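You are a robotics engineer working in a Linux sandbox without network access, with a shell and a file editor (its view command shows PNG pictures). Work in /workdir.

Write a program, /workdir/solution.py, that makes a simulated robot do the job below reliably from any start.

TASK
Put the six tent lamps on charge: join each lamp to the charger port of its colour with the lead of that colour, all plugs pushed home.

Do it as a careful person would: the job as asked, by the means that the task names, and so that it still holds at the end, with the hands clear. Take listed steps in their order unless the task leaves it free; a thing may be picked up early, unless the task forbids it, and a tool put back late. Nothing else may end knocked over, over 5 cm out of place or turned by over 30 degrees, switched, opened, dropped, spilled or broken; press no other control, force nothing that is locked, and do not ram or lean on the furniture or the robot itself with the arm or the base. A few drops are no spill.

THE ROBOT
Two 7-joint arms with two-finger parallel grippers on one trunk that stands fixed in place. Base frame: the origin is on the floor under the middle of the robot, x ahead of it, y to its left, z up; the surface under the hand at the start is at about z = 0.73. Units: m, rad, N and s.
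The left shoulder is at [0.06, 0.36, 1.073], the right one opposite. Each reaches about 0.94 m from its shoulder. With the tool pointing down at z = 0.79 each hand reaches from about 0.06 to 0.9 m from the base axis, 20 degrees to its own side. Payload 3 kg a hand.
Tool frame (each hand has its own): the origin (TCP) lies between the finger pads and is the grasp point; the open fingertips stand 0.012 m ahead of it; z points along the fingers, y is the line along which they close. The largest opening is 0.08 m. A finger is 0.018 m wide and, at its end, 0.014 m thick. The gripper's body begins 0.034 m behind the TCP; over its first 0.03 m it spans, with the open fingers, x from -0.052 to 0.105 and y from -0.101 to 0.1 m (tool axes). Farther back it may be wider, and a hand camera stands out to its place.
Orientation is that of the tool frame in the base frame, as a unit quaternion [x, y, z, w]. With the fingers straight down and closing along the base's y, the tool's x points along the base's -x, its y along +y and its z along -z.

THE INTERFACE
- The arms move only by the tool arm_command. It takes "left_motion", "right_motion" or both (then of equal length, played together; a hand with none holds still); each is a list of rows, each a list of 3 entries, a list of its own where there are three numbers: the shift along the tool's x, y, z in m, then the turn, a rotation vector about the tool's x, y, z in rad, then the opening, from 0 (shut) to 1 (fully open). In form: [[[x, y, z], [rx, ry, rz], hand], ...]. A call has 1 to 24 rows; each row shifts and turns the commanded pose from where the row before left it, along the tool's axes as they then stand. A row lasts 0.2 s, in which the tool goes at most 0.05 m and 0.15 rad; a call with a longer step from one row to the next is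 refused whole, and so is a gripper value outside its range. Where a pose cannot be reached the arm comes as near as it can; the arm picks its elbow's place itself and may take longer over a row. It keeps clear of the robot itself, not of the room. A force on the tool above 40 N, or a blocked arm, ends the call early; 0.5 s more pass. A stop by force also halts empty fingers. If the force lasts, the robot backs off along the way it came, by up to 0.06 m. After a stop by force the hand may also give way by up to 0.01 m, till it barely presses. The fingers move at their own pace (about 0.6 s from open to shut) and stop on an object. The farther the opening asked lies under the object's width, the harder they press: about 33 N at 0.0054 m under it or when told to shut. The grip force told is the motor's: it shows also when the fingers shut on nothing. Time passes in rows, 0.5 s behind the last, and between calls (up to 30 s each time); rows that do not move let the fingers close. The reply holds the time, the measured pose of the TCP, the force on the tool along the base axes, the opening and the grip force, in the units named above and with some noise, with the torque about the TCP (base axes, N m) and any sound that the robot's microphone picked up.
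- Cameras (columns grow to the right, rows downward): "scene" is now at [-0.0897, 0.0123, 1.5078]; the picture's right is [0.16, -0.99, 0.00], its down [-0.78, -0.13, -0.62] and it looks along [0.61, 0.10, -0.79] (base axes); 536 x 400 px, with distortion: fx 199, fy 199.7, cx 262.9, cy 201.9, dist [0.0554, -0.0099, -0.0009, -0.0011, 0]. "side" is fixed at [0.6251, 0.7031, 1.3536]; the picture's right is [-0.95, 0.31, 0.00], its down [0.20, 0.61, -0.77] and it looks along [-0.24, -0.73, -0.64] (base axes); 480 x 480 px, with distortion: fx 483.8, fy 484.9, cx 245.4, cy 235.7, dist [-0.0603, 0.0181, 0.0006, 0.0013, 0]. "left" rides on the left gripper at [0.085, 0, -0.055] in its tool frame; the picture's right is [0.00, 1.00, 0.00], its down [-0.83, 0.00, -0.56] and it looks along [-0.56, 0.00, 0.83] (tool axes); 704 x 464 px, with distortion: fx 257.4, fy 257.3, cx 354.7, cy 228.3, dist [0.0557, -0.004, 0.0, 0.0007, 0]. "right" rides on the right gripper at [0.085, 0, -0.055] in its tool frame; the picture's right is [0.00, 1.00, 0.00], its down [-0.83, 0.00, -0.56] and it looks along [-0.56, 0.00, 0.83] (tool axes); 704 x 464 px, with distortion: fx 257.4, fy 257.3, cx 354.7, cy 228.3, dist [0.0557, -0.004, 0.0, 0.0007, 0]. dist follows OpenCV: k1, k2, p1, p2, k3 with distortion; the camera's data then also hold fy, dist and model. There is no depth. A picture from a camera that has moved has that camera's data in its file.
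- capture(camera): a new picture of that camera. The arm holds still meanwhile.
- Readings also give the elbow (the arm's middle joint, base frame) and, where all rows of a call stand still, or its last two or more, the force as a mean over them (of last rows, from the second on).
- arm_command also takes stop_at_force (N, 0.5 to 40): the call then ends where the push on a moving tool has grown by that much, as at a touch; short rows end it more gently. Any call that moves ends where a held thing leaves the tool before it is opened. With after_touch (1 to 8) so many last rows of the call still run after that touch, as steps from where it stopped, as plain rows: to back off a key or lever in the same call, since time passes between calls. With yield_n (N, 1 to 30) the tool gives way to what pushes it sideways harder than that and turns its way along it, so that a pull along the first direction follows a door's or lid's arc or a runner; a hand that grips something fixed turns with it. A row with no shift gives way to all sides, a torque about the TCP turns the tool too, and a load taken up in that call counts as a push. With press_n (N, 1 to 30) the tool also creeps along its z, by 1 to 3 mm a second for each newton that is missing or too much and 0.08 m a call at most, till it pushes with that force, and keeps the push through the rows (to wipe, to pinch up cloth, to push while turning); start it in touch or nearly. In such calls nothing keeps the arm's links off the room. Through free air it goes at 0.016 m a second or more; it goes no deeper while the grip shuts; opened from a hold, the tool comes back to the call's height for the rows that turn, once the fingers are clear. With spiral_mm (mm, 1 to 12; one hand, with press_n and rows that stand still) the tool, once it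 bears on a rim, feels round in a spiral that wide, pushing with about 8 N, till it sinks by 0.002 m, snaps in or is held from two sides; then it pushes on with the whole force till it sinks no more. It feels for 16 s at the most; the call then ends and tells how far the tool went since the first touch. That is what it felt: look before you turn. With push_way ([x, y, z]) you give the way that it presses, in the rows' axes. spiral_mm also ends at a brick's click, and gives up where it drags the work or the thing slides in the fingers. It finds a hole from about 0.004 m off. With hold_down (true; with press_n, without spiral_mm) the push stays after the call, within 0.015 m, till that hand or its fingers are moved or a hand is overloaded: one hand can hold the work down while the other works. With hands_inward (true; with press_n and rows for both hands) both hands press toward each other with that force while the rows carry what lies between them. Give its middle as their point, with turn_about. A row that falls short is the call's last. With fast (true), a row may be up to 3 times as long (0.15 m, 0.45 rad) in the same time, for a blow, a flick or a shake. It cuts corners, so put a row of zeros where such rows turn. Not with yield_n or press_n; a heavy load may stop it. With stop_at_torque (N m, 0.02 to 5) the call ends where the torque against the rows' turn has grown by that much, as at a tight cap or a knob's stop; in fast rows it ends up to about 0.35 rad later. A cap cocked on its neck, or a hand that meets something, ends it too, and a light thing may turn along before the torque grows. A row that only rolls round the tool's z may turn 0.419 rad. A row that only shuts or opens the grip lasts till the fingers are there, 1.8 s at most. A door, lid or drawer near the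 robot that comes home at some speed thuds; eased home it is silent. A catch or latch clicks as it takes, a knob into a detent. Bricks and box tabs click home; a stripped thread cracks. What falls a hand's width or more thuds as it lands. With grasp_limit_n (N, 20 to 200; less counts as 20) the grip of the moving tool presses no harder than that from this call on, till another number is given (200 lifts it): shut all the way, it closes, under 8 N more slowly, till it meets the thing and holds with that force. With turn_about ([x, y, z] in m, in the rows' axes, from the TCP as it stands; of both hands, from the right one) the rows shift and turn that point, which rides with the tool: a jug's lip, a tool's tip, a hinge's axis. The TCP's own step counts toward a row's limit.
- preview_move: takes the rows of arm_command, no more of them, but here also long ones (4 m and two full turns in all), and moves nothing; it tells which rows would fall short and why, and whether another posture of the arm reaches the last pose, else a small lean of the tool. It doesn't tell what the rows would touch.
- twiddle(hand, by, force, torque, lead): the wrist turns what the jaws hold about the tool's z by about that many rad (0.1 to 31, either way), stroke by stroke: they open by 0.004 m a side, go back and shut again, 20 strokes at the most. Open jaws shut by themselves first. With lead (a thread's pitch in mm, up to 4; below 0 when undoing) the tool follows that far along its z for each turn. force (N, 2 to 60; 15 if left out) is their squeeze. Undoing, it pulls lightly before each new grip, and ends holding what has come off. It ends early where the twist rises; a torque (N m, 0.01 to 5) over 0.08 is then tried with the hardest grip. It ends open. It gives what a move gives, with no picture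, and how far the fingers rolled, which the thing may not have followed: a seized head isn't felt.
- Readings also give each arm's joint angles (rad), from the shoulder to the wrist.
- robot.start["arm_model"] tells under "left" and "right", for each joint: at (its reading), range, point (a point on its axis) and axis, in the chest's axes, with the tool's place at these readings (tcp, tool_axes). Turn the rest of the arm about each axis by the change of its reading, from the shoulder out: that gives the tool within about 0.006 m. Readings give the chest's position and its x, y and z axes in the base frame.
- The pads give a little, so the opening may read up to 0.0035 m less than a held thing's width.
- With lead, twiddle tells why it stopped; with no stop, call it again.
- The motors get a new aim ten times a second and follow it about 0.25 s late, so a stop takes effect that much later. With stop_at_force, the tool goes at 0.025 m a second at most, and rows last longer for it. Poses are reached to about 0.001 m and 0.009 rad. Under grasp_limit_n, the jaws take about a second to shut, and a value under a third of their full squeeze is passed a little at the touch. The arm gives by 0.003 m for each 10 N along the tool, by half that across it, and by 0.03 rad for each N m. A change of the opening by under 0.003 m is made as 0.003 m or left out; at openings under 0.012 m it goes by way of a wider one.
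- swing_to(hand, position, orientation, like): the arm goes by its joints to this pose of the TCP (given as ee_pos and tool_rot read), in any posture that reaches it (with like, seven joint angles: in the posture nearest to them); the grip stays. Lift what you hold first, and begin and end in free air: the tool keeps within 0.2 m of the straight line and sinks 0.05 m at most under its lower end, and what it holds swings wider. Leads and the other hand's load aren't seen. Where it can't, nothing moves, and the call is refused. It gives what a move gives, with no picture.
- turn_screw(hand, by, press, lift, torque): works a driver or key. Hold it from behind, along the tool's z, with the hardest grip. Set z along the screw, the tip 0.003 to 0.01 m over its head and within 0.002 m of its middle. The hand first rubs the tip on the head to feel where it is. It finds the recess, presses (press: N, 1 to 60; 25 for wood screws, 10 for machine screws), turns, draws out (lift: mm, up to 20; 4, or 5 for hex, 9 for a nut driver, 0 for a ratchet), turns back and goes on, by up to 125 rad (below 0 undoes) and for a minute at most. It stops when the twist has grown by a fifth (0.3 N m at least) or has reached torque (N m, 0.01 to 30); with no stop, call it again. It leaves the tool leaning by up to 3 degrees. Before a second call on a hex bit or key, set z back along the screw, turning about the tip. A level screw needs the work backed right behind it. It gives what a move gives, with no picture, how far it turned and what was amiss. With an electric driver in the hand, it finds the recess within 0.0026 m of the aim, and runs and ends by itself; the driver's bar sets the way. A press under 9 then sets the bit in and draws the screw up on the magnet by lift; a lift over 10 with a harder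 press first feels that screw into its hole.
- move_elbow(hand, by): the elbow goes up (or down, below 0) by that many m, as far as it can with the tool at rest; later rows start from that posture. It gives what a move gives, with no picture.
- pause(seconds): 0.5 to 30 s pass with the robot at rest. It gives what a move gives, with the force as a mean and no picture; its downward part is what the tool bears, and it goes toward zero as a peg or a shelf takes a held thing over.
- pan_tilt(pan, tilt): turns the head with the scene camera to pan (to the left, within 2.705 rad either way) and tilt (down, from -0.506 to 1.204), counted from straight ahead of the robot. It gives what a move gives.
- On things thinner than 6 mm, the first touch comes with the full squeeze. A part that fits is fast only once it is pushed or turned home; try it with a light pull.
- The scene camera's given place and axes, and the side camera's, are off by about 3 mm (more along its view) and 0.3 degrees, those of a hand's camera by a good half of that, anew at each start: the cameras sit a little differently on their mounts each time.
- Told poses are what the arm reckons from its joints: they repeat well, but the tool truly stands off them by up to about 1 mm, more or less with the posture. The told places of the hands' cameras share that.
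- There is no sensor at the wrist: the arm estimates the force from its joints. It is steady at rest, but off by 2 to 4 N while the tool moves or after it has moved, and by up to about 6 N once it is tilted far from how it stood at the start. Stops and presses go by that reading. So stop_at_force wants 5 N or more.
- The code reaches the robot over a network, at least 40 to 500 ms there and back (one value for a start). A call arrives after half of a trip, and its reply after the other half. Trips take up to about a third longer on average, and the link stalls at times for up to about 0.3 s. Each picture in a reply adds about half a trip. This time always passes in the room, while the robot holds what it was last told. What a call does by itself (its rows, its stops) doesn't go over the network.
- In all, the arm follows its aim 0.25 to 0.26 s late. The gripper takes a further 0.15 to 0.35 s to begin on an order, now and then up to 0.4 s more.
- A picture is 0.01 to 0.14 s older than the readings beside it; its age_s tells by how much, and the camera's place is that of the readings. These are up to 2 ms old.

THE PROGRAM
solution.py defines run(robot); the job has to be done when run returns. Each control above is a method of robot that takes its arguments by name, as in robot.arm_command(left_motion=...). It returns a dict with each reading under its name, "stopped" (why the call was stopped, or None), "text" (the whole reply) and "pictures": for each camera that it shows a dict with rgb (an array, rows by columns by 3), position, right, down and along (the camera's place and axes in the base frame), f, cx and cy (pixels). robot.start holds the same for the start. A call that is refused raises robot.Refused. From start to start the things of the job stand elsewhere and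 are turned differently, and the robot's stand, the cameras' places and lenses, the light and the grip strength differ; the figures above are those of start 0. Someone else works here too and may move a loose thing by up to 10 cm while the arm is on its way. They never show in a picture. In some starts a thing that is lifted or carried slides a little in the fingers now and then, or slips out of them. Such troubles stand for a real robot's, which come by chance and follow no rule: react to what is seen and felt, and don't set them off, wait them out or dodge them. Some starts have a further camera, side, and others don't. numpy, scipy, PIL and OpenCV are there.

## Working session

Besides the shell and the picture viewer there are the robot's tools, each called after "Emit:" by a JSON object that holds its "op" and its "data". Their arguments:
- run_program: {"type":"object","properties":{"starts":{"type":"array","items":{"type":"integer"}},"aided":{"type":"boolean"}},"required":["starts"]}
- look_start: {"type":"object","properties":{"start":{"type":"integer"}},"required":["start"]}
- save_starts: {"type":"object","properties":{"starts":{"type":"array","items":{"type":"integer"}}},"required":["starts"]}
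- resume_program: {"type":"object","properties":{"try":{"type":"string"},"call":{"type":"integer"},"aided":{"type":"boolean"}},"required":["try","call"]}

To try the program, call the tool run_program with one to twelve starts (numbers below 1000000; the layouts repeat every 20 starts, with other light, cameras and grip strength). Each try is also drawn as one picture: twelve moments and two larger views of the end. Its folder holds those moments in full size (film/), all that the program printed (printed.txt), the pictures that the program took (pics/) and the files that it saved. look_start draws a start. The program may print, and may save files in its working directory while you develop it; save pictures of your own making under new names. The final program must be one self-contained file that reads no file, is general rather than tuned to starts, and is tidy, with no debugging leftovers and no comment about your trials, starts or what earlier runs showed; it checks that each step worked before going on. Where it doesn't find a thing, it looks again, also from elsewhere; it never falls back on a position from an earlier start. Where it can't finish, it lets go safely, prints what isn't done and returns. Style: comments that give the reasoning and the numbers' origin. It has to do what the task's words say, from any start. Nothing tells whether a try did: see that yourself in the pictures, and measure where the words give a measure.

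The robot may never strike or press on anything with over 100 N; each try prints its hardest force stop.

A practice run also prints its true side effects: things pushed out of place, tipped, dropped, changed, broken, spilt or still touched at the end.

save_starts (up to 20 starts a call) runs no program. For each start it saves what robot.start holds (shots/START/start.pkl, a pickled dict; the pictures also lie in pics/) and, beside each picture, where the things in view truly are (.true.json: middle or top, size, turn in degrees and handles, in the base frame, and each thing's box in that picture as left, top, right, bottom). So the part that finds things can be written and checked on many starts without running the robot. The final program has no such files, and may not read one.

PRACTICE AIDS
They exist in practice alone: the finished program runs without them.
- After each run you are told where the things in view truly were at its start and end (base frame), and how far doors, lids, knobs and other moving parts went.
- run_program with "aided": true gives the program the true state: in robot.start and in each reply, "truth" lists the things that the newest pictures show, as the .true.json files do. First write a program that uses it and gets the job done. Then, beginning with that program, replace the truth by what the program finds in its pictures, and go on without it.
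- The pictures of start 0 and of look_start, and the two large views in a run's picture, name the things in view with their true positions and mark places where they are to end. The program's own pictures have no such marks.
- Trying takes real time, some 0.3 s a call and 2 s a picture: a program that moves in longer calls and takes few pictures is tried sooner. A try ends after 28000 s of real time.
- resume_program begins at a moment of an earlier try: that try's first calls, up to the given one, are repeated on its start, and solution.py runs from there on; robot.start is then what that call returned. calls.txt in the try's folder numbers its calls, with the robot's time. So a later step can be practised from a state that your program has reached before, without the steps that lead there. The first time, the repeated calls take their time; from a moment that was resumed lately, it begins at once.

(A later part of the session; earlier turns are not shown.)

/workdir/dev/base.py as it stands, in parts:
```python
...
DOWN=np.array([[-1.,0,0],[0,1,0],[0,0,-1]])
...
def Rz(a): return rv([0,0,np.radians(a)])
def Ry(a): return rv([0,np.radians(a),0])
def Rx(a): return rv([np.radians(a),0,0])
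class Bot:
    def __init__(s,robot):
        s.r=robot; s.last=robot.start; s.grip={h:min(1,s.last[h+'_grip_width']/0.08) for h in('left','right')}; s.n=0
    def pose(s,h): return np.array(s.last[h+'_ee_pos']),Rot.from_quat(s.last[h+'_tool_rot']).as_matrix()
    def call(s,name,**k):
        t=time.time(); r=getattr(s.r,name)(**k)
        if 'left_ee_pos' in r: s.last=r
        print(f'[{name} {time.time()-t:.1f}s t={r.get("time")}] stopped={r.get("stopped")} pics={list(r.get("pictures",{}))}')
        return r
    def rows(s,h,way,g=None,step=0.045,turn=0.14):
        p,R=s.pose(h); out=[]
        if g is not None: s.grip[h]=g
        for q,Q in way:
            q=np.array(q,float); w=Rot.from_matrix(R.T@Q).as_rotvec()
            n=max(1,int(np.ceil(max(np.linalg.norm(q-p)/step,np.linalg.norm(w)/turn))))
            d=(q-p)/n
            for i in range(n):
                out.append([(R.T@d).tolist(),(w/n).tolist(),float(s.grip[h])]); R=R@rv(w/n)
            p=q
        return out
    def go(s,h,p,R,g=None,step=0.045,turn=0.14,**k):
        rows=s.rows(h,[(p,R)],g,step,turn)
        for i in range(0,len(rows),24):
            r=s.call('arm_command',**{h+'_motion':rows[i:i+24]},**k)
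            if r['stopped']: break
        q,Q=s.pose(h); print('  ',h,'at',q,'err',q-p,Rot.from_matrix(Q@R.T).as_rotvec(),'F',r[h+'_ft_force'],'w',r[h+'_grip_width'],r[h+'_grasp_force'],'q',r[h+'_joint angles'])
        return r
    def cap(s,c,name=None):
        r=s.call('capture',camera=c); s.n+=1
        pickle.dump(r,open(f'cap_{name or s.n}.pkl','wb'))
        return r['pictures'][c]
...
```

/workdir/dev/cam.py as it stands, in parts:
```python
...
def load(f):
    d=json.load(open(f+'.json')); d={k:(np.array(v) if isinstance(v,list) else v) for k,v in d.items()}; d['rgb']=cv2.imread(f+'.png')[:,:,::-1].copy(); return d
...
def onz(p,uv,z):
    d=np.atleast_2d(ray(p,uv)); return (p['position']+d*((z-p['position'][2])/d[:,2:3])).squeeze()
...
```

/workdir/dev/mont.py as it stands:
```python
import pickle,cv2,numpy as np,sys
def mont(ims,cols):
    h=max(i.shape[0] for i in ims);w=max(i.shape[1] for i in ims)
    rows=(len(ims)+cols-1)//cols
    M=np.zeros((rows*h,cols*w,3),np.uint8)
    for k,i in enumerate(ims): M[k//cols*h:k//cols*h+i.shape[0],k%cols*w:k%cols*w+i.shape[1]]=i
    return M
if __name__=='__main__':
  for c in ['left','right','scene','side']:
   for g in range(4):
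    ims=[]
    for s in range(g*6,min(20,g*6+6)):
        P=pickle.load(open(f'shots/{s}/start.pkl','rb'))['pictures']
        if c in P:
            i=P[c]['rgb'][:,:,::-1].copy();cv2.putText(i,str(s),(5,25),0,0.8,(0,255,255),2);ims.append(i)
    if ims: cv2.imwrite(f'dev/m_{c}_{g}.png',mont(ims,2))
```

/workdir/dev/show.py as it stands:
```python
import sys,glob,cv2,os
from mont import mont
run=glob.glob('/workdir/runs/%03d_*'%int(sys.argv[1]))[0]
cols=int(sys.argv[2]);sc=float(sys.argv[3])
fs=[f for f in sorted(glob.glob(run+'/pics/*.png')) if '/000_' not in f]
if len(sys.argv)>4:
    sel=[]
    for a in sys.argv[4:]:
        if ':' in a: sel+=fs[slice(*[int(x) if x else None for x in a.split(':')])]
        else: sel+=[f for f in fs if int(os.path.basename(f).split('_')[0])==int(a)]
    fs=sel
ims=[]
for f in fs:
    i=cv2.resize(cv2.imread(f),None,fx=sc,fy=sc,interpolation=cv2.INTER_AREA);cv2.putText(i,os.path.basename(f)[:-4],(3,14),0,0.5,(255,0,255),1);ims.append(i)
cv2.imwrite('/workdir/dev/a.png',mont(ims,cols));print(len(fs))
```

View /workdir/dev/a.png

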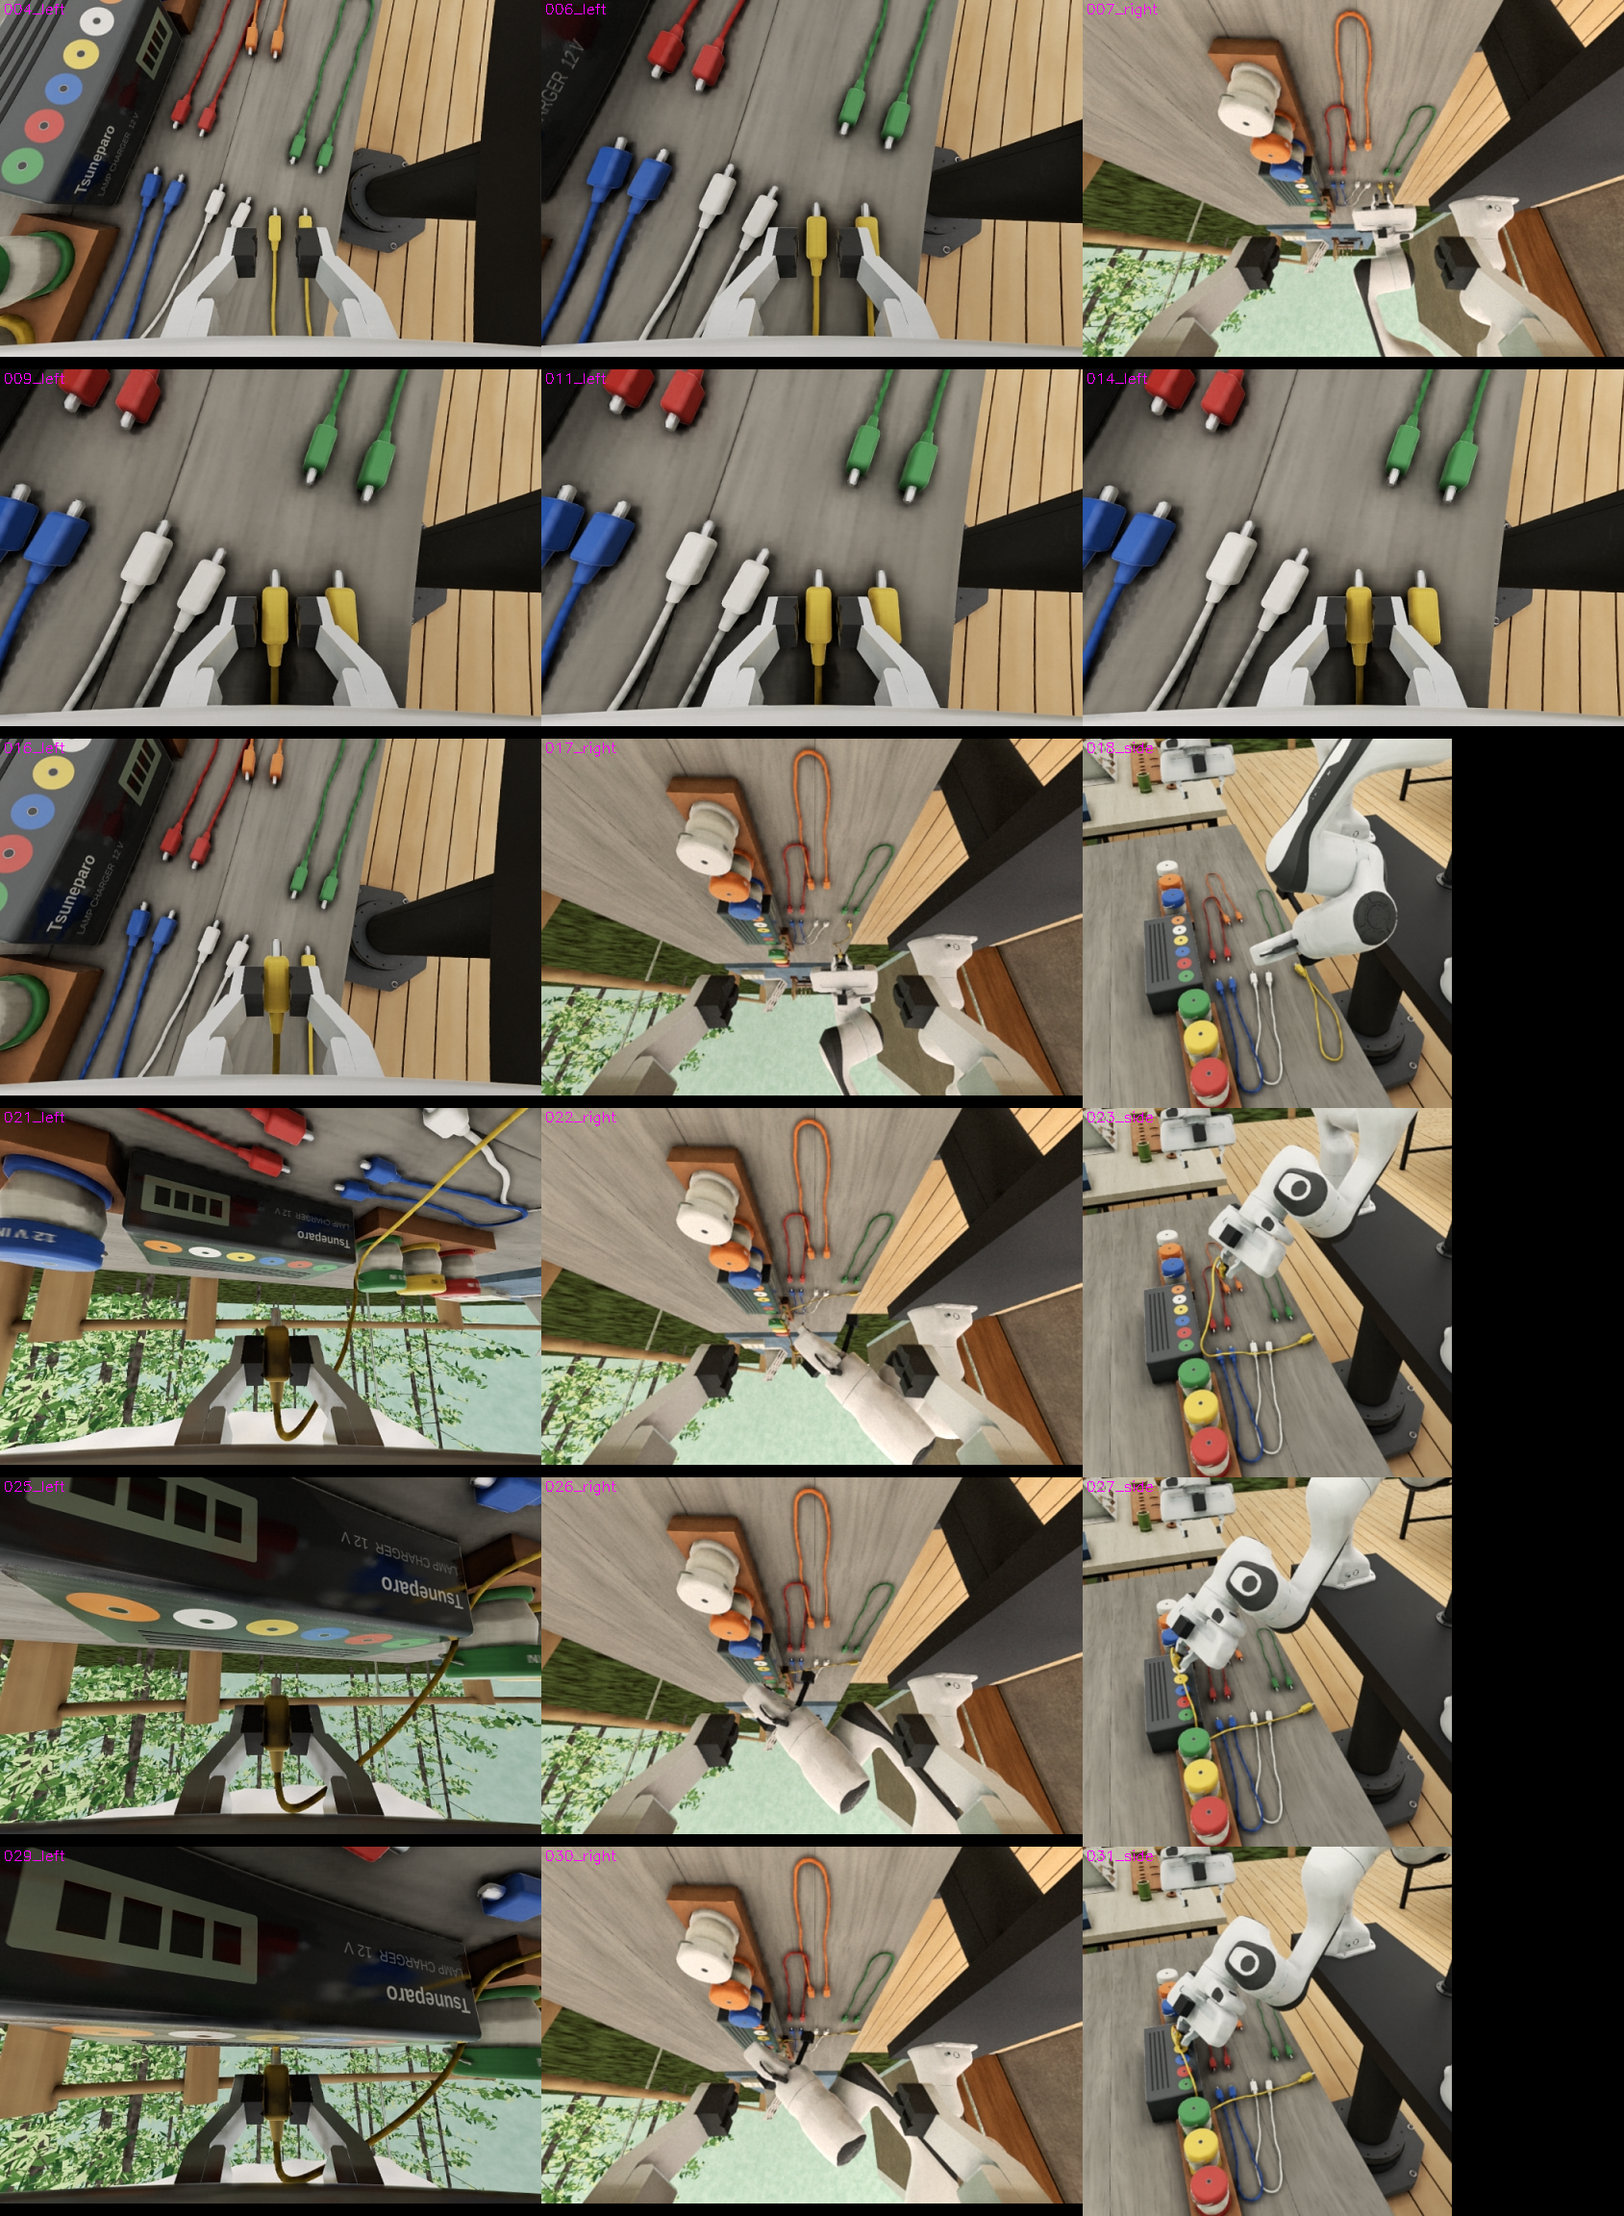

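```bash
cd /workdir; tail -5 runs/003*/calls.txt; cat dev/base.py > solution.py; cat >> solution.py <<'E'
def run(robot):
    b=Bot(robot); b.grip['left']=0
    p,R=b.pose('left')
    R=Rz(20)@Ry(-45)@DOWN
    p=np.array([0.6216,0.0739,0.8318])
    for dz in np.r_[0.005,np.arange(0.006,0.0215,0.0015)]:
        r=b.go('left',p-[0,0,dz],R,step=0.001); print(r['text'].split('\n')[0], [l for l in r['text'].split('\n') if 'sound' in l or 'hear' in l or 'click' in l])
        if r['left_ft_force'][2]>28: break
    print(r['text'])
    b.cap('left');b.cap('side')
    q,_=b.pose('left')
    b.go('left',p-[0,0,0.015],R,step=0.001)
    for dz in (0.014,0.013,0.012):
        r=b.go('left',p-[0,0,dz],R,step=0.001)
    r=b.go('left',p-[0,0,0.017],R,step=0.001)
    q,_=b.pose('left')
    b.go('left',q,R,g=0.022/0.08); b.go('left',q,R);b.cap('left')
    b.go('left',q-R[:,2]*0.08,R);b.cap('left');b.cap('side')
    b.go('left',[0.6,0.15,1.0],DOWN);b.cap('left');b.cap('side')
E
```

```text
24 20.7 s capture
25 21.6 s arm_command
26 21.7 s capture
27 21.9 s capture
28 22.1 s capture
```

Emit:
{"op": "resume_program", "data": {"try": "003_start0", "call": 25}}

```text
start 0: the program ran to its end; ended at 55 s after 28 calls; force stops 2, the hardest at 40 N; side effects: none; picture: runs/004_start0/film.png
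truly, at the start (base frame, m): red lead middle [0.539, -0.05, 0.733]; red plug middle [0.534, 0.084, 0.736], turned 53.0 degrees; red plug middle [0.568, 0.082, 0.736], turned 122.0 degrees; yellow lead middle [0.377, 0.317, 0.733]; yellow plug middle [0.39, 0.184, 0.736], turned 154.0 degrees; yellow plug middle [0.423, 0.191, 0.736], turned 155.0 degrees; green lead middle [0.388, -0.038, 0.733]; green plug middle [0.385, 0.096, 0.736], turned 76.0 degrees; green plug middle [0.418, 0.093, 0.736], turned 104.0 degrees; blue lead middle [0.559, 0.311, 0.733]; blue plug middle [0.544, 0.179, 0.736], turned 22.0 degrees; blue plug middle [0.572, 0.178, 0.736], turned 9.0 degrees; orange lead middle [0.501, -0.172, 0.733]; orange plug middle [0.474, -0.04, 0.736], turned 105.0 degrees; orange plug middle [0.508, -0.038, 0.737], turned -84.0 degrees; white lead middle [0.508, 0.312, 0.733]
truly, at the end (base frame, m): red lead middle [0.539, -0.05, 0.733]; red plug middle [0.534, 0.084, 0.736], turned 53.0 degrees; red plug middle [0.568, 0.082, 0.736], turned 122.0 degrees; yellow lead middle [0.567, 0.184, 0.788]; yellow plug middle [0.375, 0.186, 0.736], turned 106.0 degrees; yellow plug middle [0.631, 0.077, 0.818], turned -160.0 degrees; green lead middle [0.388, -0.038, 0.733]; green plug middle [0.385, 0.096, 0.736], turned 76.0 degrees; green plug middle [0.418, 0.093, 0.736], turned 104.0 degrees; blue lead middle [0.559, 0.311, 0.733]; blue plug middle [0.544, 0.179, 0.736], turned 22.0 degrees; blue plug middle [0.572, 0.178, 0.736], turned 9.0 degrees; orange lead middle [0.501, -0.172, 0.733]; orange plug middle [0.474, -0.04, 0.736], turned 105.0 degrees; orange plug middle [0.508, -0.038, 0.737], turned -84.0 degrees; white lead middle [0.508, 0.312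, 0.733]
, 1.073]
chest axes: [[1.0, 0.0, 0.0004], [0.0, 1.0, 0.0], [-0.0004, 0.0, 1.0]]
head pan, tilt: [0.164, 0.904]
stops so far: 2, the hardest at 40 N
[capture 1.8s t=None] stopped=None pics=['left']
[capture 1.4s t=None] stopped=None pics=['side']
[arm_command 4.3s t=40.4] stopped=None pics=[]
   left at [0.6208 0.0724 0.8152] err [-0.0008 -0.0015 -0.0016] [-0.0012 -0.0022 -0.0039] F [-5.4, -3.3, 9.3] w 0.0124 32.8 q [1.492, 0.979, -0.958, 2.157, -0.201, -0.005, 1.48]
[arm_command 5.1s t=41.8] stopped=None pics=[]
   left at [0.6209 0.0724 0.8153] err [-0.0007 -0.0015 -0.0025] [ 0.0018  0.0021 -0.0021] F [-6.2, -5.0, 4.7] w 0.0124 33.5 q [1.487, 0.974, -0.955, 2.155, -0.202, 0.0, 1.473]
[arm_command 3.0s t=43.3] stopped=None pics=[]
   left at [0.621  0.0725 0.8154] err [-0.0006 -0.0014 -0.0034] [-0.0008  0.0088 -0.0093] F [-5.7, -9.2, -5.3] w 0.0124 33.6 q [1.48, 0.965, -0.949, 2.157, -0.206, -0.005, 1.466]
[arm_command 3.7s t=45.0] stopped=None pics=[]
   left at [0.622  0.0734 0.824 ] err [ 0.0004 -0.0005  0.0042] [-0.0085 -0.0043  0.004 ] F [-6.1, -8.9, 1.5] w 0.0124 33.2 q [1.496, 0.956, -0.969, 2.168, -0.199, -0.002, 1.471]
[arm_command 5.2s t=47.6] stopped=None pics=[]
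   left at [0.6217 0.073  0.8191] err [ 0.0001 -0.0009  0.0043] [-0.0038 -0.0098  0.0054] F [-4.7, -8.4, 16.3] w 0.0124 32.8 q [1.499, 0.977, -0.967, 2.162, -0.192, -0.005, 1.48]
[arm_command 4.6s t=49.8] stopped=None pics=[]
   left at [0.6227 0.0785 0.8153] err [ 0.001   0.0055 -0.0038] [0.0075 0.0031 0.0045] F [-2.1, -2.1, 7.7] w 0.0227 1.2 q [1.484, 0.976, -0.958, 2.159, -0.195, -0.002, 1.464]
[arm_command 1.7s t=50.6] stopped=None pics=[]
   left at [0.6225 0.0754 0.8172] err [ 0.0008  0.0024 -0.0019] [0.0072 0.0049 0.0047] F [0.3, 1.2, 1.4] w 0.0223 0.0 q [1.489, 0.972, -0.958, 2.155, -0.194, 0.012, 1.464]
[capture 1.5s t=None] stopped=None pics=['left']
[arm_command 0.7s t=51.8] stopped=None pics=[]
   left at [0.5695 0.0539 0.8749] err [ 0.001   0.0002 -0.0008] [-0.0008  0.0016 -0.0011] F [-0.5, 1.8, 1.2] w 0.0223 0.0 q [1.742, 0.827, -1.108, 2.309, -0.197, 0.091, 1.457]
[capture 1.3s t=None] stopped=None pics=['left']
[capture 0.9s t=None] stopped=None pics=['side']
[arm_command 1.4s t=54.5] stopped=None pics=[]
   left at [0.5989 0.1492 1.0013] err [-0.0011 -0.0008  0.0013] [ 0.    -0.004 -0.004] F [-0.6, 0.8, -1.6] w 0.0223 0.1 q [1.002, 0.204, -0.653, 2.047, 0.15, 0.934, 0.265]
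[capture 1.5s t=None] stopped=None pics=['left']
[capture 1.2s t=None] stopped=None pics=['side']
```

```bash
cd /workdir; ls runs; grep -v capture runs/004*/printed.txt | cut -c1-150; python3 dev/show.py 4 3 0.8
```

```text
002_start0
003_start0
004_start0
[arm_command 8.0s t=23.4] stopped=None pics=[]
   left at [0.6225 0.0744 0.8268] err [0.0009 0.0005 0.    ] [0.0021 0.0066 0.0004] F [0.2, 1.3, 2.6] w 0.0124 32.9 q [1.491, 0.941, -0.967, 2.164, -0
time: 23.4 []
[arm_command 3.5s t=24.4] stopped=None pics=[]
   left at [0.6216 0.0739 0.8264] err [0.     0.     0.0006] [ 0.0039 -0.004   0.0004] F [1.7, 2.3, 5.3] w 0.0124 33.1 q [1.504, 0.955, -0.977, 2.166,
time: 24.4 []
[arm_command 3.3s t=25.6] stopped=None pics=[]
   left at [0.6226 0.0731 0.8266] err [ 0.001  -0.0008  0.0023] [-0.0084 -0.0152  0.0032] F [4.7, 1.0, 7.5] w 0.0124 32.9 q [1.506, 0.962, -0.979, 2.1
time: 25.6 []
[arm_command 5.8s t=27.3] stopped=None pics=[]
   left at [0.6228 0.0733 0.8237] err [ 0.0012 -0.0006  0.0009] [-0.0046 -0.0002 -0.0074] F [7.2, -0.3, 10.5] w 0.0124 33.1 q [1.489, 0.953, -0.965, 2
time: 27.3 []
[arm_command 2.3s t=28.5] stopped=None pics=[]
   left at [0.622  0.0726 0.8227] err [ 0.0004 -0.0013  0.0014] [0.0028 0.0023 0.0004] F [7.8, -2.1, 12.5] w 0.0124 32.9 q [1.494, 0.958, -0.965, 2.15
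time: 28.5 []
[arm_command 4.6s t=29.9] stopped=None pics=[]
   left at [0.6215 0.0727 0.8216] err [-0.0001 -0.0012  0.0018] [-0.0002 -0.002  -0.0013] F [8.3, -4.6, 16.3] w 0.0124 32.9 q [1.496, 0.962, -0.967, 2
time: 29.9 []
[arm_command 3.6s t=31.3] stopped=None pics=[]
   left at [0.6213 0.0725 0.8173] err [-0.0003 -0.0014 -0.001 ] [-0.0044 -0.0036 -0.0007] F [6.5, -6.3, 14.2] w 0.0124 32.9 q [1.492, 0.972, -0.962, 2
time: 31.3 ['heard: snap']
[arm_command 2.4s t=32.4] stopped=None pics=[]
   left at [0.6214 0.0725 0.8173] err [-0.0002 -0.0014  0.0005] [-0.0034  0.0012  0.    ] F [7.2, -7.7, 16.1] w 0.0124 32.8 q [1.489, 0.969, -0.958, 2
time: 32.4 []
[arm_command 2.3s t=33.6] stopped=None pics=[]
   left at [0.6213 0.0726 0.8173] err [-0.0003 -0.0013  0.002 ] [-0.0049 -0.001  -0.0009] F [7.4, -8.8, 20.4] w 0.0124 33.1 q [1.491, 0.97, -0.96, 2.1
time: 33.6 []
[arm_command 3.4s t=35.0] stopped=None pics=[]
   left at [0.6213 0.0725 0.8173] err [-0.0003 -0.0014  0.0035] [ 0.0003 -0.0001 -0.003 ] F [5.1, -10.5, 27.5] w 0.0124 33.5 q [1.489, 0.97, -0.958, 2
time: 35.0 []
[arm_command 5.6s t=37.1] stopped=stopped in row 6 (left hand): the force on the tool passed its limit at 40 N (the readings are from after the stop);
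   left at [0.6208 0.0724 0.8153] err [-0.0008 -0.0015  0.003 ] [-0.0027  0.0002 -0.0067] F [-0.4, 0.4, 1.8] w 0.0124 32.9 q [1.489, 0.974, -0.956, 2.
time: 37.1 []
[arm_command 3.2s t=38.8] stopped=None pics=[]
   left at [0.6208 0.0724 0.8153] err [-0.0008 -0.0015  0.0045] [-0.0049 -0.001  -0.0009] F [-5.6, 0.9, 15.6] w 0.0124 33.0 q [1.491, 0.977, -0.956, 2
time: 38.8 []
time: 38.8
left_ee_pos: [0.6208, 0.0724, 0.8153]
left_tool_rot: [-0.161, 0.91, 0.064, 0.377]
left_ft_force: [-5.6, 0.9, 15.6]
left_ft_torque: [0.08, 0.04, 0.05]
left_grip_width: 0.0124
left_grasp_force: 33.0
left_joint angles: [1.491, 0.977, -0.956, 2.157, -0.199, -0.007, 1.482]
left_elbow: [0.1508, 0.078, 1.2101]
right_ee_pos: [0.4995, -0.2996, 0.9803]
right_tool_rot: [-0.682, 0.684, 0.184, 0.184]
right_ft_force: [-0.9, -1.6, -0.3]
right_ft_torque: [0.2, -0.13, -0.08]
right_grip_width: 0.08
right_grasp_force: 0.0
right_joint angles: [0.162, -0.15, -0.182, 2.52, 0.66, 0.895, -2.039]
right_elbow: [0.095, -0.369, 1.3979]
left joints allow a turn about the tool's z of: [5.934, -1.745]
chest position: [-0.0005, 0.0, 1.073]
chest axes: [[1.0, 0.0, 0.0004], [0.0, 1.0, 0.0], [-0.0004, 0.0, 1.0]]
head pan, tilt: [0.164, 0.904]
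stops so far: 2, the hardest at 40 N
[arm_command 4.3s t=40.4] stopped=None pics=[]
   left at [0.6208 0.0724 0.8152] err [-0.0008 -0.0015 -0.0016] [-0.0012 -0.0022 -0.0039] F [-5.4, -3.3, 9.3] w 0.0124 32.8 q [1.492, 0.979, -0.958, 2
[arm_command 5.1s t=41.8] stopped=None pics=[]
   left at [0.6209 0.0724 0.8153] err [-0.0007 -0.0015 -0.0025] [ 0.0018  0.0021 -0.0021] F [-6.2, -5.0, 4.7] w 0.0124 33.5 q [1.487, 0.974, -0.955, 2
[arm_command 3.0s t=43.3] stopped=None pics=[]
   left at [0.621  0.0725 0.8154] err [-0.0006 -0.0014 -0.0034] [-0.0008  0.0088 -0.0093] F [-5.7, -9.2, -5.3] w 0.0124 33.6 q [1.48, 0.965, -0.949, 2
[arm_command 3.7s t=45.0] stopped=None pics=[]
   left at [0.622  0.0734 0.824 ] err [ 0.0004 -0.0005  0.0042] [-0.0085 -0.0043  0.004 ] F [-6.1, -8.9, 1.5] w 0.0124 33.2 q [1.496, 0.956, -0.969, 2
[arm_command 5.2s t=47.6] stopped=None pics=[]
   left at [0.6217 0.073  0.8191] err [ 0.0001 -0.0009  0.0043] [-0.0038 -0.0098  0.0054] F [-4.7, -8.4, 16.3] w 0.0124 32.8 q [1.499, 0.977, -0.967, 
[arm_command 4.6s t=49.8] stopped=None pics=[]
   left at [0.6227 0.0785 0.8153] err [ 0.001   0.0055 -0.0038] [0.0075 0.0031 0.0045] F [-2.1, -2.1, 7.7] w 0.0227 1.2 q [1.484, 0.976, -0.958, 2.159
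[arm_command 1.7s t=50.6] stopped=None pics=[]
   left at [0.6225 0.0754 0.8172] err [ 0.0008  0.0024 -0.0019] [0.0072 0.0049 0.0047] F [0.3, 1.2, 1.4] w 0.0223 0.0 q [1.489, 0.972, -0.958, 2.155, 
[arm_command 0.7s t=51.8] stopped=None pics=[]
   left at [0.5695 0.0539 0.8749] err [ 0.001   0.0002 -0.0008] [-0.0008  0.0016 -0.0011] F [-0.5, 1.8, 1.2] w 0.0223 0.0 q [1.742, 0.827, -1.108, 2.3
[arm_command 1.4s t=54.5] stopped=None pics=[]
   left at [0.5989 0.1492 1.0013] err [-0.0011 -0.0008  0.0013] [ 0.    -0.004 -0.004] F [-0.6, 0.8, -1.6] w 0.0223 0.1 q [1.002, 0.204, -0.653, 2.047
7
```

View /workdir/dev/a.png

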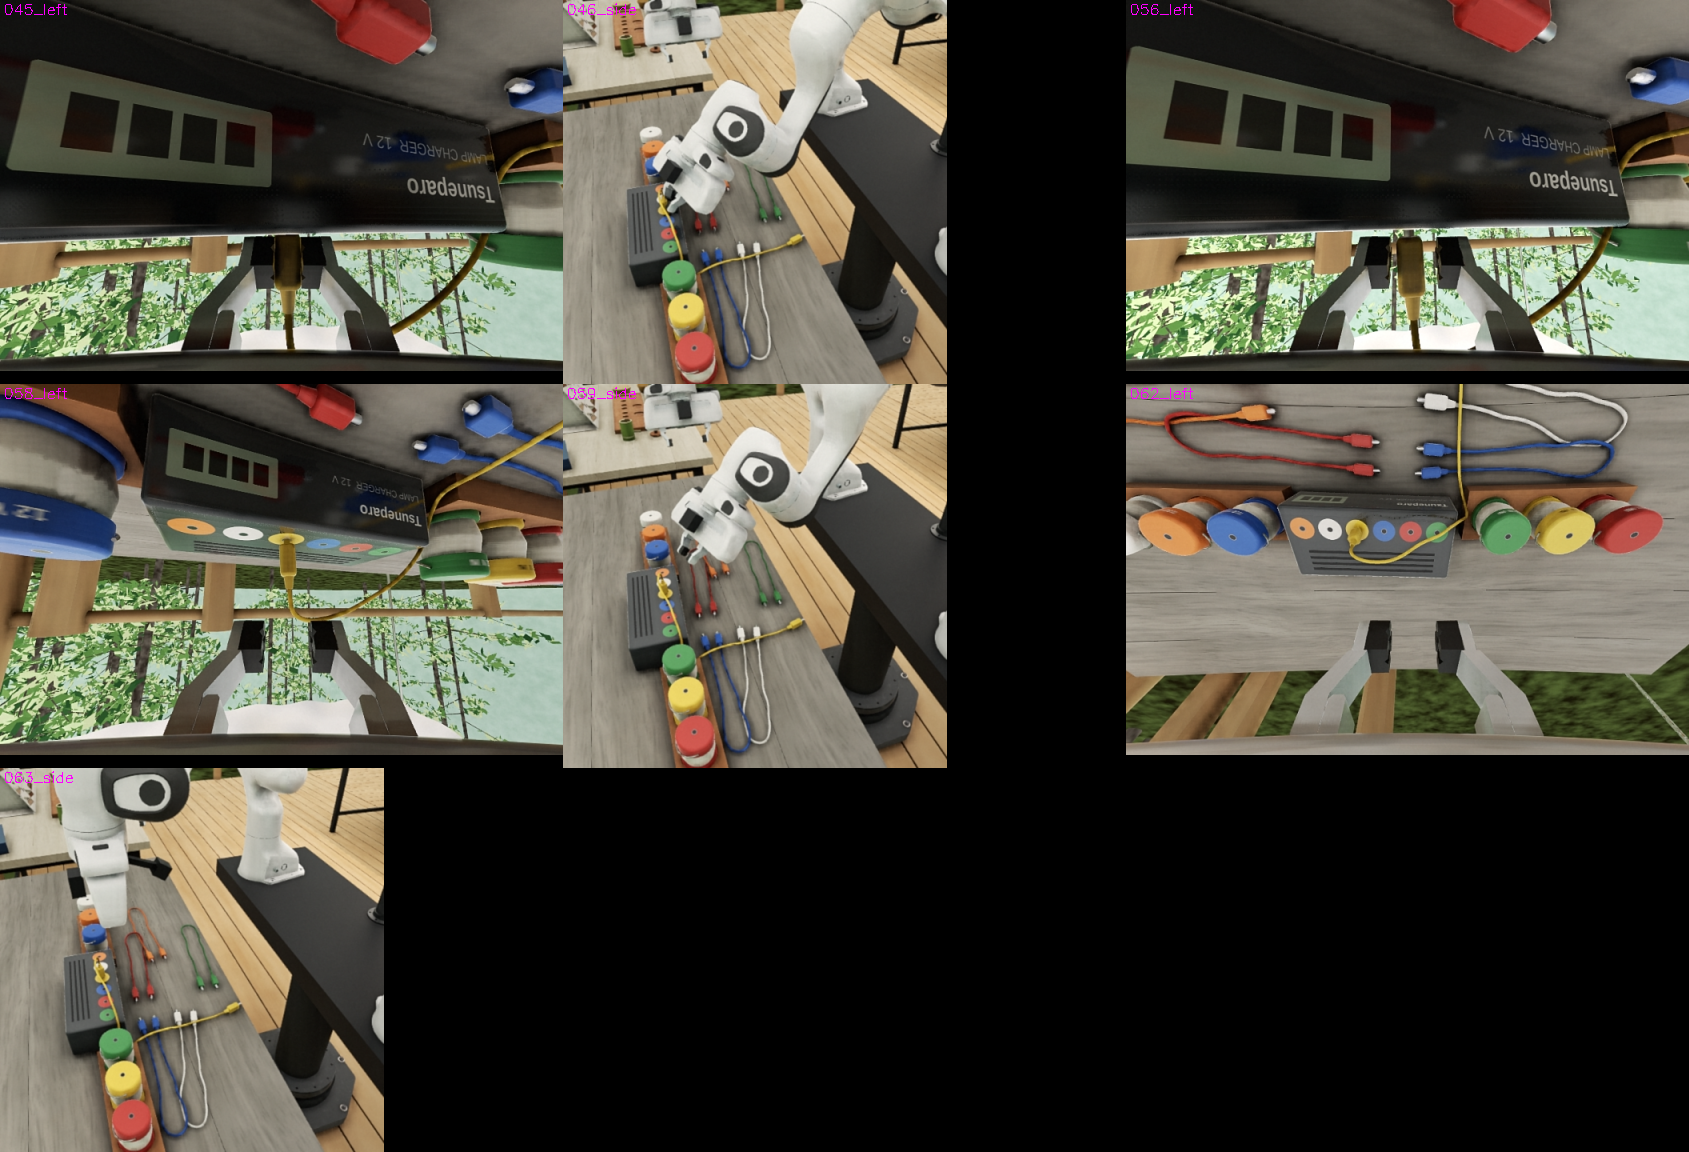

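```bash
cd /workdir; python3 - <<'E'
s=open('dev/base.py').read()
s=s.replace("for h in('left','right')}; s.n=0","for h in('left','right')}; s.n=0; s.cmd={h:s.pose(h) for h in ('left','right')}")
s=s.replace("p,R=s.pose(h); out=[]","p,R=s.cmd[h]; out=[]")
s=s.replace("            p=q\n        return out","            p=q\n        s.cmd[h]=(p,R)\n        return out")
s=s.replace("        print(f'[{name}","        ex=[l for l in r['text'].split('\\n') if not l.startswith(('time','left_','right_','chest','head','left joints','right joints','stops'))]\n        if name!='capture': print(f'[{name}").replace("pics={list(r.get(\"pictures\",{}))}'","{ex}'")
s=s.replace("        q,Q=s.pose(h); print(","        if r['stopped'] or 'press_n' in k: s.cmd[h]=s.pose(h)\n        q,Q=s.pose(h); print(")
s=s.replace(",'q',r[h+'_joint angles'])",")")
open('dev/base.py','w').write(s)
E
cd dev; python3 -c "
from cam import *
L=lambda n:load('../runs/002_start0/pics/'+n)
b=L('006_left')
print(onz(b,[(504,86),(470,56),(470,115),(440,57),(440,110)],.732))
"; cd ..
cat dev/base.py > solution.py; cat >> solution.py <<'E'
def run(robot):
    b=Bot(robot)
    b.go('right',[0.45,-0.20,0.95],Rx(30)@Rz(90)@DOWN)
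    R=Ry(-12)@DOWN
    c=np.array([0.565,0.415,0.73])
    p=c+[0,0,0.0008]-R@[0.009,0,0.012]
    b.go('left',p+[-0.03,0,0.10],R,g=0.03/0.08); b.cap('left')
    b.go('left',p+[0,0,0.01],R); b.cap('left')
    for dz in (0.002,0.001,0.0,-0.001):
        r=b.go('left',p+[0,0,dz],R,step=0.002)
        if r['left_ft_force'][2]>5: break
    b.cap('left')
    b.go('left',b.cmd['left'][0],R,g=0); b.cap('left')
    b.go('left',p+[-0.02,-0.02,0.06],R); b.cap('left');b.cap('side')
    b.go('left',p+[-0.04,-0.2,0.25],R,step=0.03); b.cap('left');b.cap('side');b.cap('right')
    b.go('left',[0.46,0.1,0.99],R,step=0.02); b.cap('left');b.cap('side');b.cap('right')
    b.go('left',[0.46,0.13,0.92],R,step=0.02);b.cap('side')
    b.go('left',[0.46,0.25,0.85],R,step=0.02);b.cap('side')
    b.go('left',[0.46,0.31,0.755],R,step=0.02);b.cap('side')
    b.go('left',[0.46,0.31,0.755],R,g=0.3);
    b.go('left',[0.52,0.2,0.95],DOWN,g=0.0);b.cap('left');b.cap('side')
    # is a lamp loose?
    b.go('left',[0.585,0.41,0.90],DOWN)
    b.go('left',[0.585,0.41,0.828],DOWN)
    for x in (0.592,0.595,0.598): 
        r=b.go('left',[x,0.41,0.828],DOWN,step=0.002)
        if abs(r['left_ft_force'][0])>6: break
    b.cap('left');b.cap('side')
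    b.go('left',[0.58,0.41,0.828],DOWN)
    b.go('left',[0.62,0.30,0.92],DOWN,g=1); b.cap('left')
E
```

```text
[[0.5611 0.4189 0.732 ]
 [0.5407 0.3863 0.732 ]
 [0.5822 0.3976 0.732 ]
 [0.5409 0.3635 0.732 ]
 [0.5779 0.3711 0.732 ]]
```

```bash
cd /workdir; sed -i 's/c=np.array(\[0.565,0.415,0.73\])/c=np.array([0.559,0.417,0.73])/' solution.py
```

```text
(no output)
```

Emit:
{"op": "run_program", "data": {"starts": [0,20]}}

```text
start 0: the program ran to its end; ended at 38 s after 43 calls; force stops 0; side effects: none; picture: runs/005_start0/film.png
truly, at the start (base frame, m): red lead middle [0.539, -0.05, 0.733]; red plug middle [0.534, 0.084, 0.736], turned 53.0 degrees; red plug middle [0.568, 0.082, 0.736], turned 122.0 degrees; yellow lead middle [0.377, 0.317, 0.733]; yellow plug middle [0.39, 0.184, 0.736], turned 154.0 degrees; yellow plug middle [0.423, 0.191, 0.736], turned 155.0 degrees; green lead middle [0.388, -0.038, 0.733]; green plug middle [0.385, 0.096, 0.736], turned 76.0 degrees; green plug middle [0.418, 0.093, 0.736], turned 104.0 degrees; blue lead middle [0.559, 0.311, 0.733]; blue plug middle [0.544, 0.179, 0.736], turned 22.0 degrees; blue plug middle [0.572, 0.178, 0.736], turned 9.0 degrees; orange lead middle [0.501, -0.172, 0.733]; orange plug middle [0.474, -0.04, 0.736], turned 105.0 degrees; orange plug middle [0.508, -0.038, 0.737], turned -84.0 degrees; white lead middle [0.508, 0.312, 0.733]
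truly, at the end (base frame, m): red lead middle [0.539, -0.05, 0.733]; red plug middle [0.534, 0.084, 0.736], turned -3.0 degrees; red plug middle [0.568, 0.082, 0.736], turned 122.0 degrees; yellow lead middle [0.377, 0.317, 0.733]; yellow plug middle [0.39, 0.184, 0.736], turned 154.0 degrees; yellow plug middle [0.423, 0.191, 0.736], turned 155.0 degrees; green lead middle [0.388, -0.038, 0.733]; green plug middle [0.385, 0.096, 0.736], turned 76.0 degrees; green plug middle [0.419, 0.093, 0.736], turned 9.0 degrees; blue lead middle [0.476, 0.209, 0.735]; blue plug middle [0.455, 0.078, 0.736], turned -175.0 degrees; blue plug middle [0.506, 0.084, 0.736], turned -142.0 degrees; orange lead middle [0.501, -0.172, 0.733]; orange plug middle [0.474, -0.04, 0.736], turned 105.0 degrees; orange plug middle [0.508, -0.038, 0.737], turned -84.0 degrees; white lead middle [0.507, 0.312, 0.733]
0.0008] [ 0.0022 -0.0008 -0.0018] F [-3.3, 0.3, 3.4] w 0.0021 33.4
[arm_command 3.9s t=13.6] stopped=None []
   left at [0.5452 0.397  0.8035] err [-0.0001  0.     -0.0009] [ 0.002  -0.003   0.0002] F [0.6, 0.9, -0.7] w 0.0019 33.1
[arm_command 7.6s t=16.4] stopped=None []
   left at [0.5251 0.2172 0.9942] err [-0.0002  0.0002 -0.0002] [ 0.0022 -0.0008 -0.0018] F [-0.2, 1.4, -1.2] w 0.0019 33.2
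[arm_command 4.0s t=19.0] stopped=None []
   left at [0.4599 0.1009 0.9893] err [-0.0001  0.0009 -0.0007] [ 0.0022 -0.003  -0.0018] F [0.7, 2.1, 0.3] w 0.0019 33.2
[arm_command 3.7s t=21.0] stopped=None []
   left at [0.4595 0.1302 0.9195] err [-0.0005  0.0002 -0.0005] [ 0.0002 -0.003  -0.002 ] F [-0.5, 0.6, -0.3] w 0.0019 32.8
[arm_command 4.8s t=23.2] stopped=None []
   left at [0.4596 0.2499 0.8495] err [-0.0004 -0.0001 -0.0005] [ 0.0022 -0.001  -0.0018] F [-0.4, -0.7, 0.9] w 0.0019 33.3
[arm_command 4.1s t=25.2] stopped=None []
   left at [0.4595 0.3101 0.7542] err [-0.0005  0.0001 -0.0008] [ 0.0002 -0.001  -0.002 ] F [-0.2, 0.1, 0.7] w 0.0019 33.2
[arm_command 3.7s t=26.6] stopped=None []
   left at [0.4596 0.31   0.7543] err [-0.0004  0.     -0.0007] [ 0.0022 -0.001  -0.0018] F [-0.1, 0.2, 0.4] w 0.0239 0.1
[arm_command 4.4s t=28.4] stopped=None []
   left at [0.5193 0.2008 0.9492] err [-0.0007  0.0008 -0.0008] [-0.002  0.002  0.004] F [-0.6, 1.6, -0.6] w 0.0 25.9
[arm_command 2.4s t=30.7] stopped=None []
   left at [0.5845 0.4103 0.9001] err [-0.0005  0.0003  0.0001] [-0.004  0.     0.002] F [-1.8, -0.1, -0.5] w 0.0 25.4
[arm_command 1.3s t=31.7] stopped=None []
   left at [0.584  0.4101 0.8273] err [-0.001   0.0001 -0.0007] [-0.002  0.     0.004] F [-1.0, 1.0, 0.9] w 0.0 25.5
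[arm_command 1.8s t=33.2] stopped=None []
   left at [0.5921 0.4105 0.8274] err [ 0.0001  0.0005 -0.0006] [-0.002  0.     0.004] F [-1.7, 0.8, 0.5] w 0.0 25.4
[arm_command 1.2s t=34.2] stopped=None []
   left at [0.5945 0.4097 0.8274] err [-0.0005 -0.0003 -0.0006] [-0.002  0.     0.004] F [-1.6, 0.7, 0.7] w 0.0 26.5
[arm_command 1.7s t=35.2] stopped=None []
   left at [0.5971 0.4103 0.8274] err [-0.0009  0.0003 -0.0006] [-0.002  0.     0.004] F [-2.1, 0.7, 0.6] w 0.0 26.1
[arm_command 1.1s t=36.4] stopped=None []
   left at [0.5794 0.4103 0.8272] err [-0.0006  0.0003 -0.0008] [-0.002 -0.002  0.004] F [-0.1, 1.2, -0.5] w 0.0 26.1
[arm_command 1.5s t=37.9] stopped=None []
   left at [0.6199 0.2999 0.9197] err [-0.0001 -0.0001 -0.0003] [ 0.002 -0.002 -0.002] F [-2.3, 1.4, -2.3] w 0.08 0.1

start 20: the program ran to its end; ended at 40 s after 43 calls; force stops 0; side effects: none; picture: runs/005_start20/film.png
truly, at the start (base frame, m): red lead middle [0.539, -0.05, 0.733]; red plug middle [0.534, 0.084, 0.736], turned 53.0 degrees; red plug middle [0.568, 0.082, 0.736], turned 122.0 degrees; yellow lead middle [0.377, 0.317, 0.733]; yellow plug middle [0.39, 0.183, 0.736], turned 154.0 degrees; yellow plug middle [0.423, 0.191, 0.736], turned 155.0 degrees; green lead middle [0.388, -0.038, 0.733]; green plug middle [0.385, 0.096, 0.736], turned 76.0 degrees; green plug middle [0.418, 0.093, 0.736], turned 104.0 degrees; blue lead middle [0.56, 0.311, 0.733]; blue plug middle [0.544, 0.179, 0.736], turned 22.0 degrees; blue plug middle [0.572, 0.177, 0.736], turned 9.0 degrees; orange lead middle [0.501, -0.172, 0.733]; orange plug middle [0.474, -0.04, 0.736], turned 105.0 degrees; orange plug middle [0.508, -0.038, 0.737], turned -84.0 degrees;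 white lead middle [0.508, 0.312, 0.733]
truly, at the end (base frame, m): red lead middle [0.539, -0.05, 0.733]; red plug middle [0.534, 0.084, 0.736], turned 32.0 degrees; red plug middle [0.568, 0.082, 0.736], turned 123.0 degrees; yellow lead middle [0.377, 0.317, 0.733]; yellow plug middle [0.39, 0.183, 0.736], turned 154.0 degrees; yellow plug middle [0.423, 0.191, 0.736], turned 155.0 degrees; green lead middle [0.388, -0.038, 0.733]; green plug middle [0.385, 0.096, 0.736], turned 76.0 degrees; green plug middle [0.418, 0.093, 0.736], turned 166.0 degrees; blue lead middle [0.538, 0.211, 0.746]; blue plug middle [0.481, 0.09, 0.736], turned 157.0 degrees; blue plug middle [0.505, 0.095, 0.737], turned -162.0 degrees; orange lead middle [0.501, -0.172, 0.733]; orange plug middle [0.474, -0.04, 0.736], turned 105.0 degrees; orange plug middle [0.508, -0.038, 0.737], turned -84.0 degrees; white lead middle [0.508, 0.312, 0.733]
0.0006] [ 0.0004 -0.001  -0.004 ] F [-1.0, 0.6, 1.2] w 0.0023 27.1
[arm_command 2.9s t=13.6] stopped=None []
   left at [0.5455 0.3969 0.8042] err [ 0.0002 -0.0001 -0.0002] [ 0.0004  0.0012 -0.004 ] F [-1.1, 1.2, -3.0] w 0.0023 26.9
[arm_command 7.6s t=16.6] stopped=None []
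   left at [0.5253 0.2171 0.9946] err [-0.      0.0001  0.0002] [ 0.002  -0.0008  0.0002] F [-0.7, 2.6, -3.0] w 0.0023 27.0
[arm_command 6.5s t=19.5] stopped=None []
   left at [0.46   0.1007 0.9895] err [ 0.      0.0007 -0.0005] [ 0.002  -0.0008  0.0002] F [-0.6, 0.4, -2.8] w 0.0023 27.1
[arm_command 2.6s t=21.7] stopped=None []
   left at [0.4599 0.13   0.9196] err [-0.0001  0.     -0.0004] [ 0.002  -0.001   0.0002] F [-1.4, 1.1, -3.4] w 0.0023 26.9
[arm_command 4.2s t=24.0] stopped=None []
   left at [0.4597 0.25   0.8494] err [-0.0003  0.     -0.0006] [ 0.0022 -0.001  -0.0018] F [-0.3, 0.5, -3.6] w 0.0023 26.9
[arm_command 3.0s t=26.1] stopped=None []
   left at [0.4596 0.3097 0.755 ] err [-0.0004 -0.0003  0.    ] [ 0.0002 -0.001  -0.002 ] F [0.0, 2.0, -1.7] w 0.0023 27.2
[arm_command 1.9s t=27.4] stopped=None []
   left at [0.4595 0.3098 0.755 ] err [-0.0005 -0.0002  0.    ] [ 0.0022 -0.0008 -0.0018] F [0.8, 2.0, -1.5] w 0.0243 0.1
[arm_command 3.7s t=29.3] stopped=None []
   left at [0.5194 0.1998 0.9491] err [-0.0006 -0.0002 -0.0009] [ 0.004  0.002 -0.002] F [1.8, 0.3, -2.0] w 0.0 19.5
[arm_command 2.3s t=31.7] stopped=None []
   left at [0.5845 0.4103 0.8997] err [-0.0005  0.0003 -0.0003] [ 0.     0.    -0.004] F [-0.4, 1.1, -1.8] w 0.0 19.4
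[arm_command 1.6s t=32.9] stopped=None []
   left at [0.5846 0.41   0.8275] err [-0.0004  0.     -0.0005] [ 0.002  0.    -0.002] F [-2.1, 1.9, -1.1] w 0.0 19.8
[arm_command 1.9s t=34.4] stopped=None []
   left at [0.5917 0.4098 0.8282] err [-0.0003 -0.0002  0.0002] [ 0.002  0.    -0.002] F [-0.1, 1.4, -1.5] w 0.0 19.0
[arm_command 1.8s t=35.4] stopped=None []
   left at [0.5944 0.4104 0.8283] err [-0.0006  0.0004  0.0003] [ 0.002  0.    -0.002] F [0.4, 2.6, -3.4] w 0.0 19.5
[arm_command 1.7s t=36.5] stopped=None []
   left at [0.598  0.4101 0.828 ] err [0.     0.0001 0.    ] [ 0.002  0.    -0.002] F [-1.1, 0.1, -0.3] w 0.0 19.7
[arm_command 1.5s t=37.9] stopped=None []
   left at [0.5799 0.4104 0.8276] err [-0.0001  0.0004 -0.0004] [ 0.002 -0.002 -0.004] F [1.6, 2.8, -1.7] w 0.0 19.7
[arm_command 1.7s t=39.3] stopped=None []
   left at [0.6194 0.2999 0.9197] err [-0.0006 -0.0001 -0.0003] [ 0.004 -0.002  0.002] F [-0.9, 1.0, -2.8] w 0.08 0.1
```

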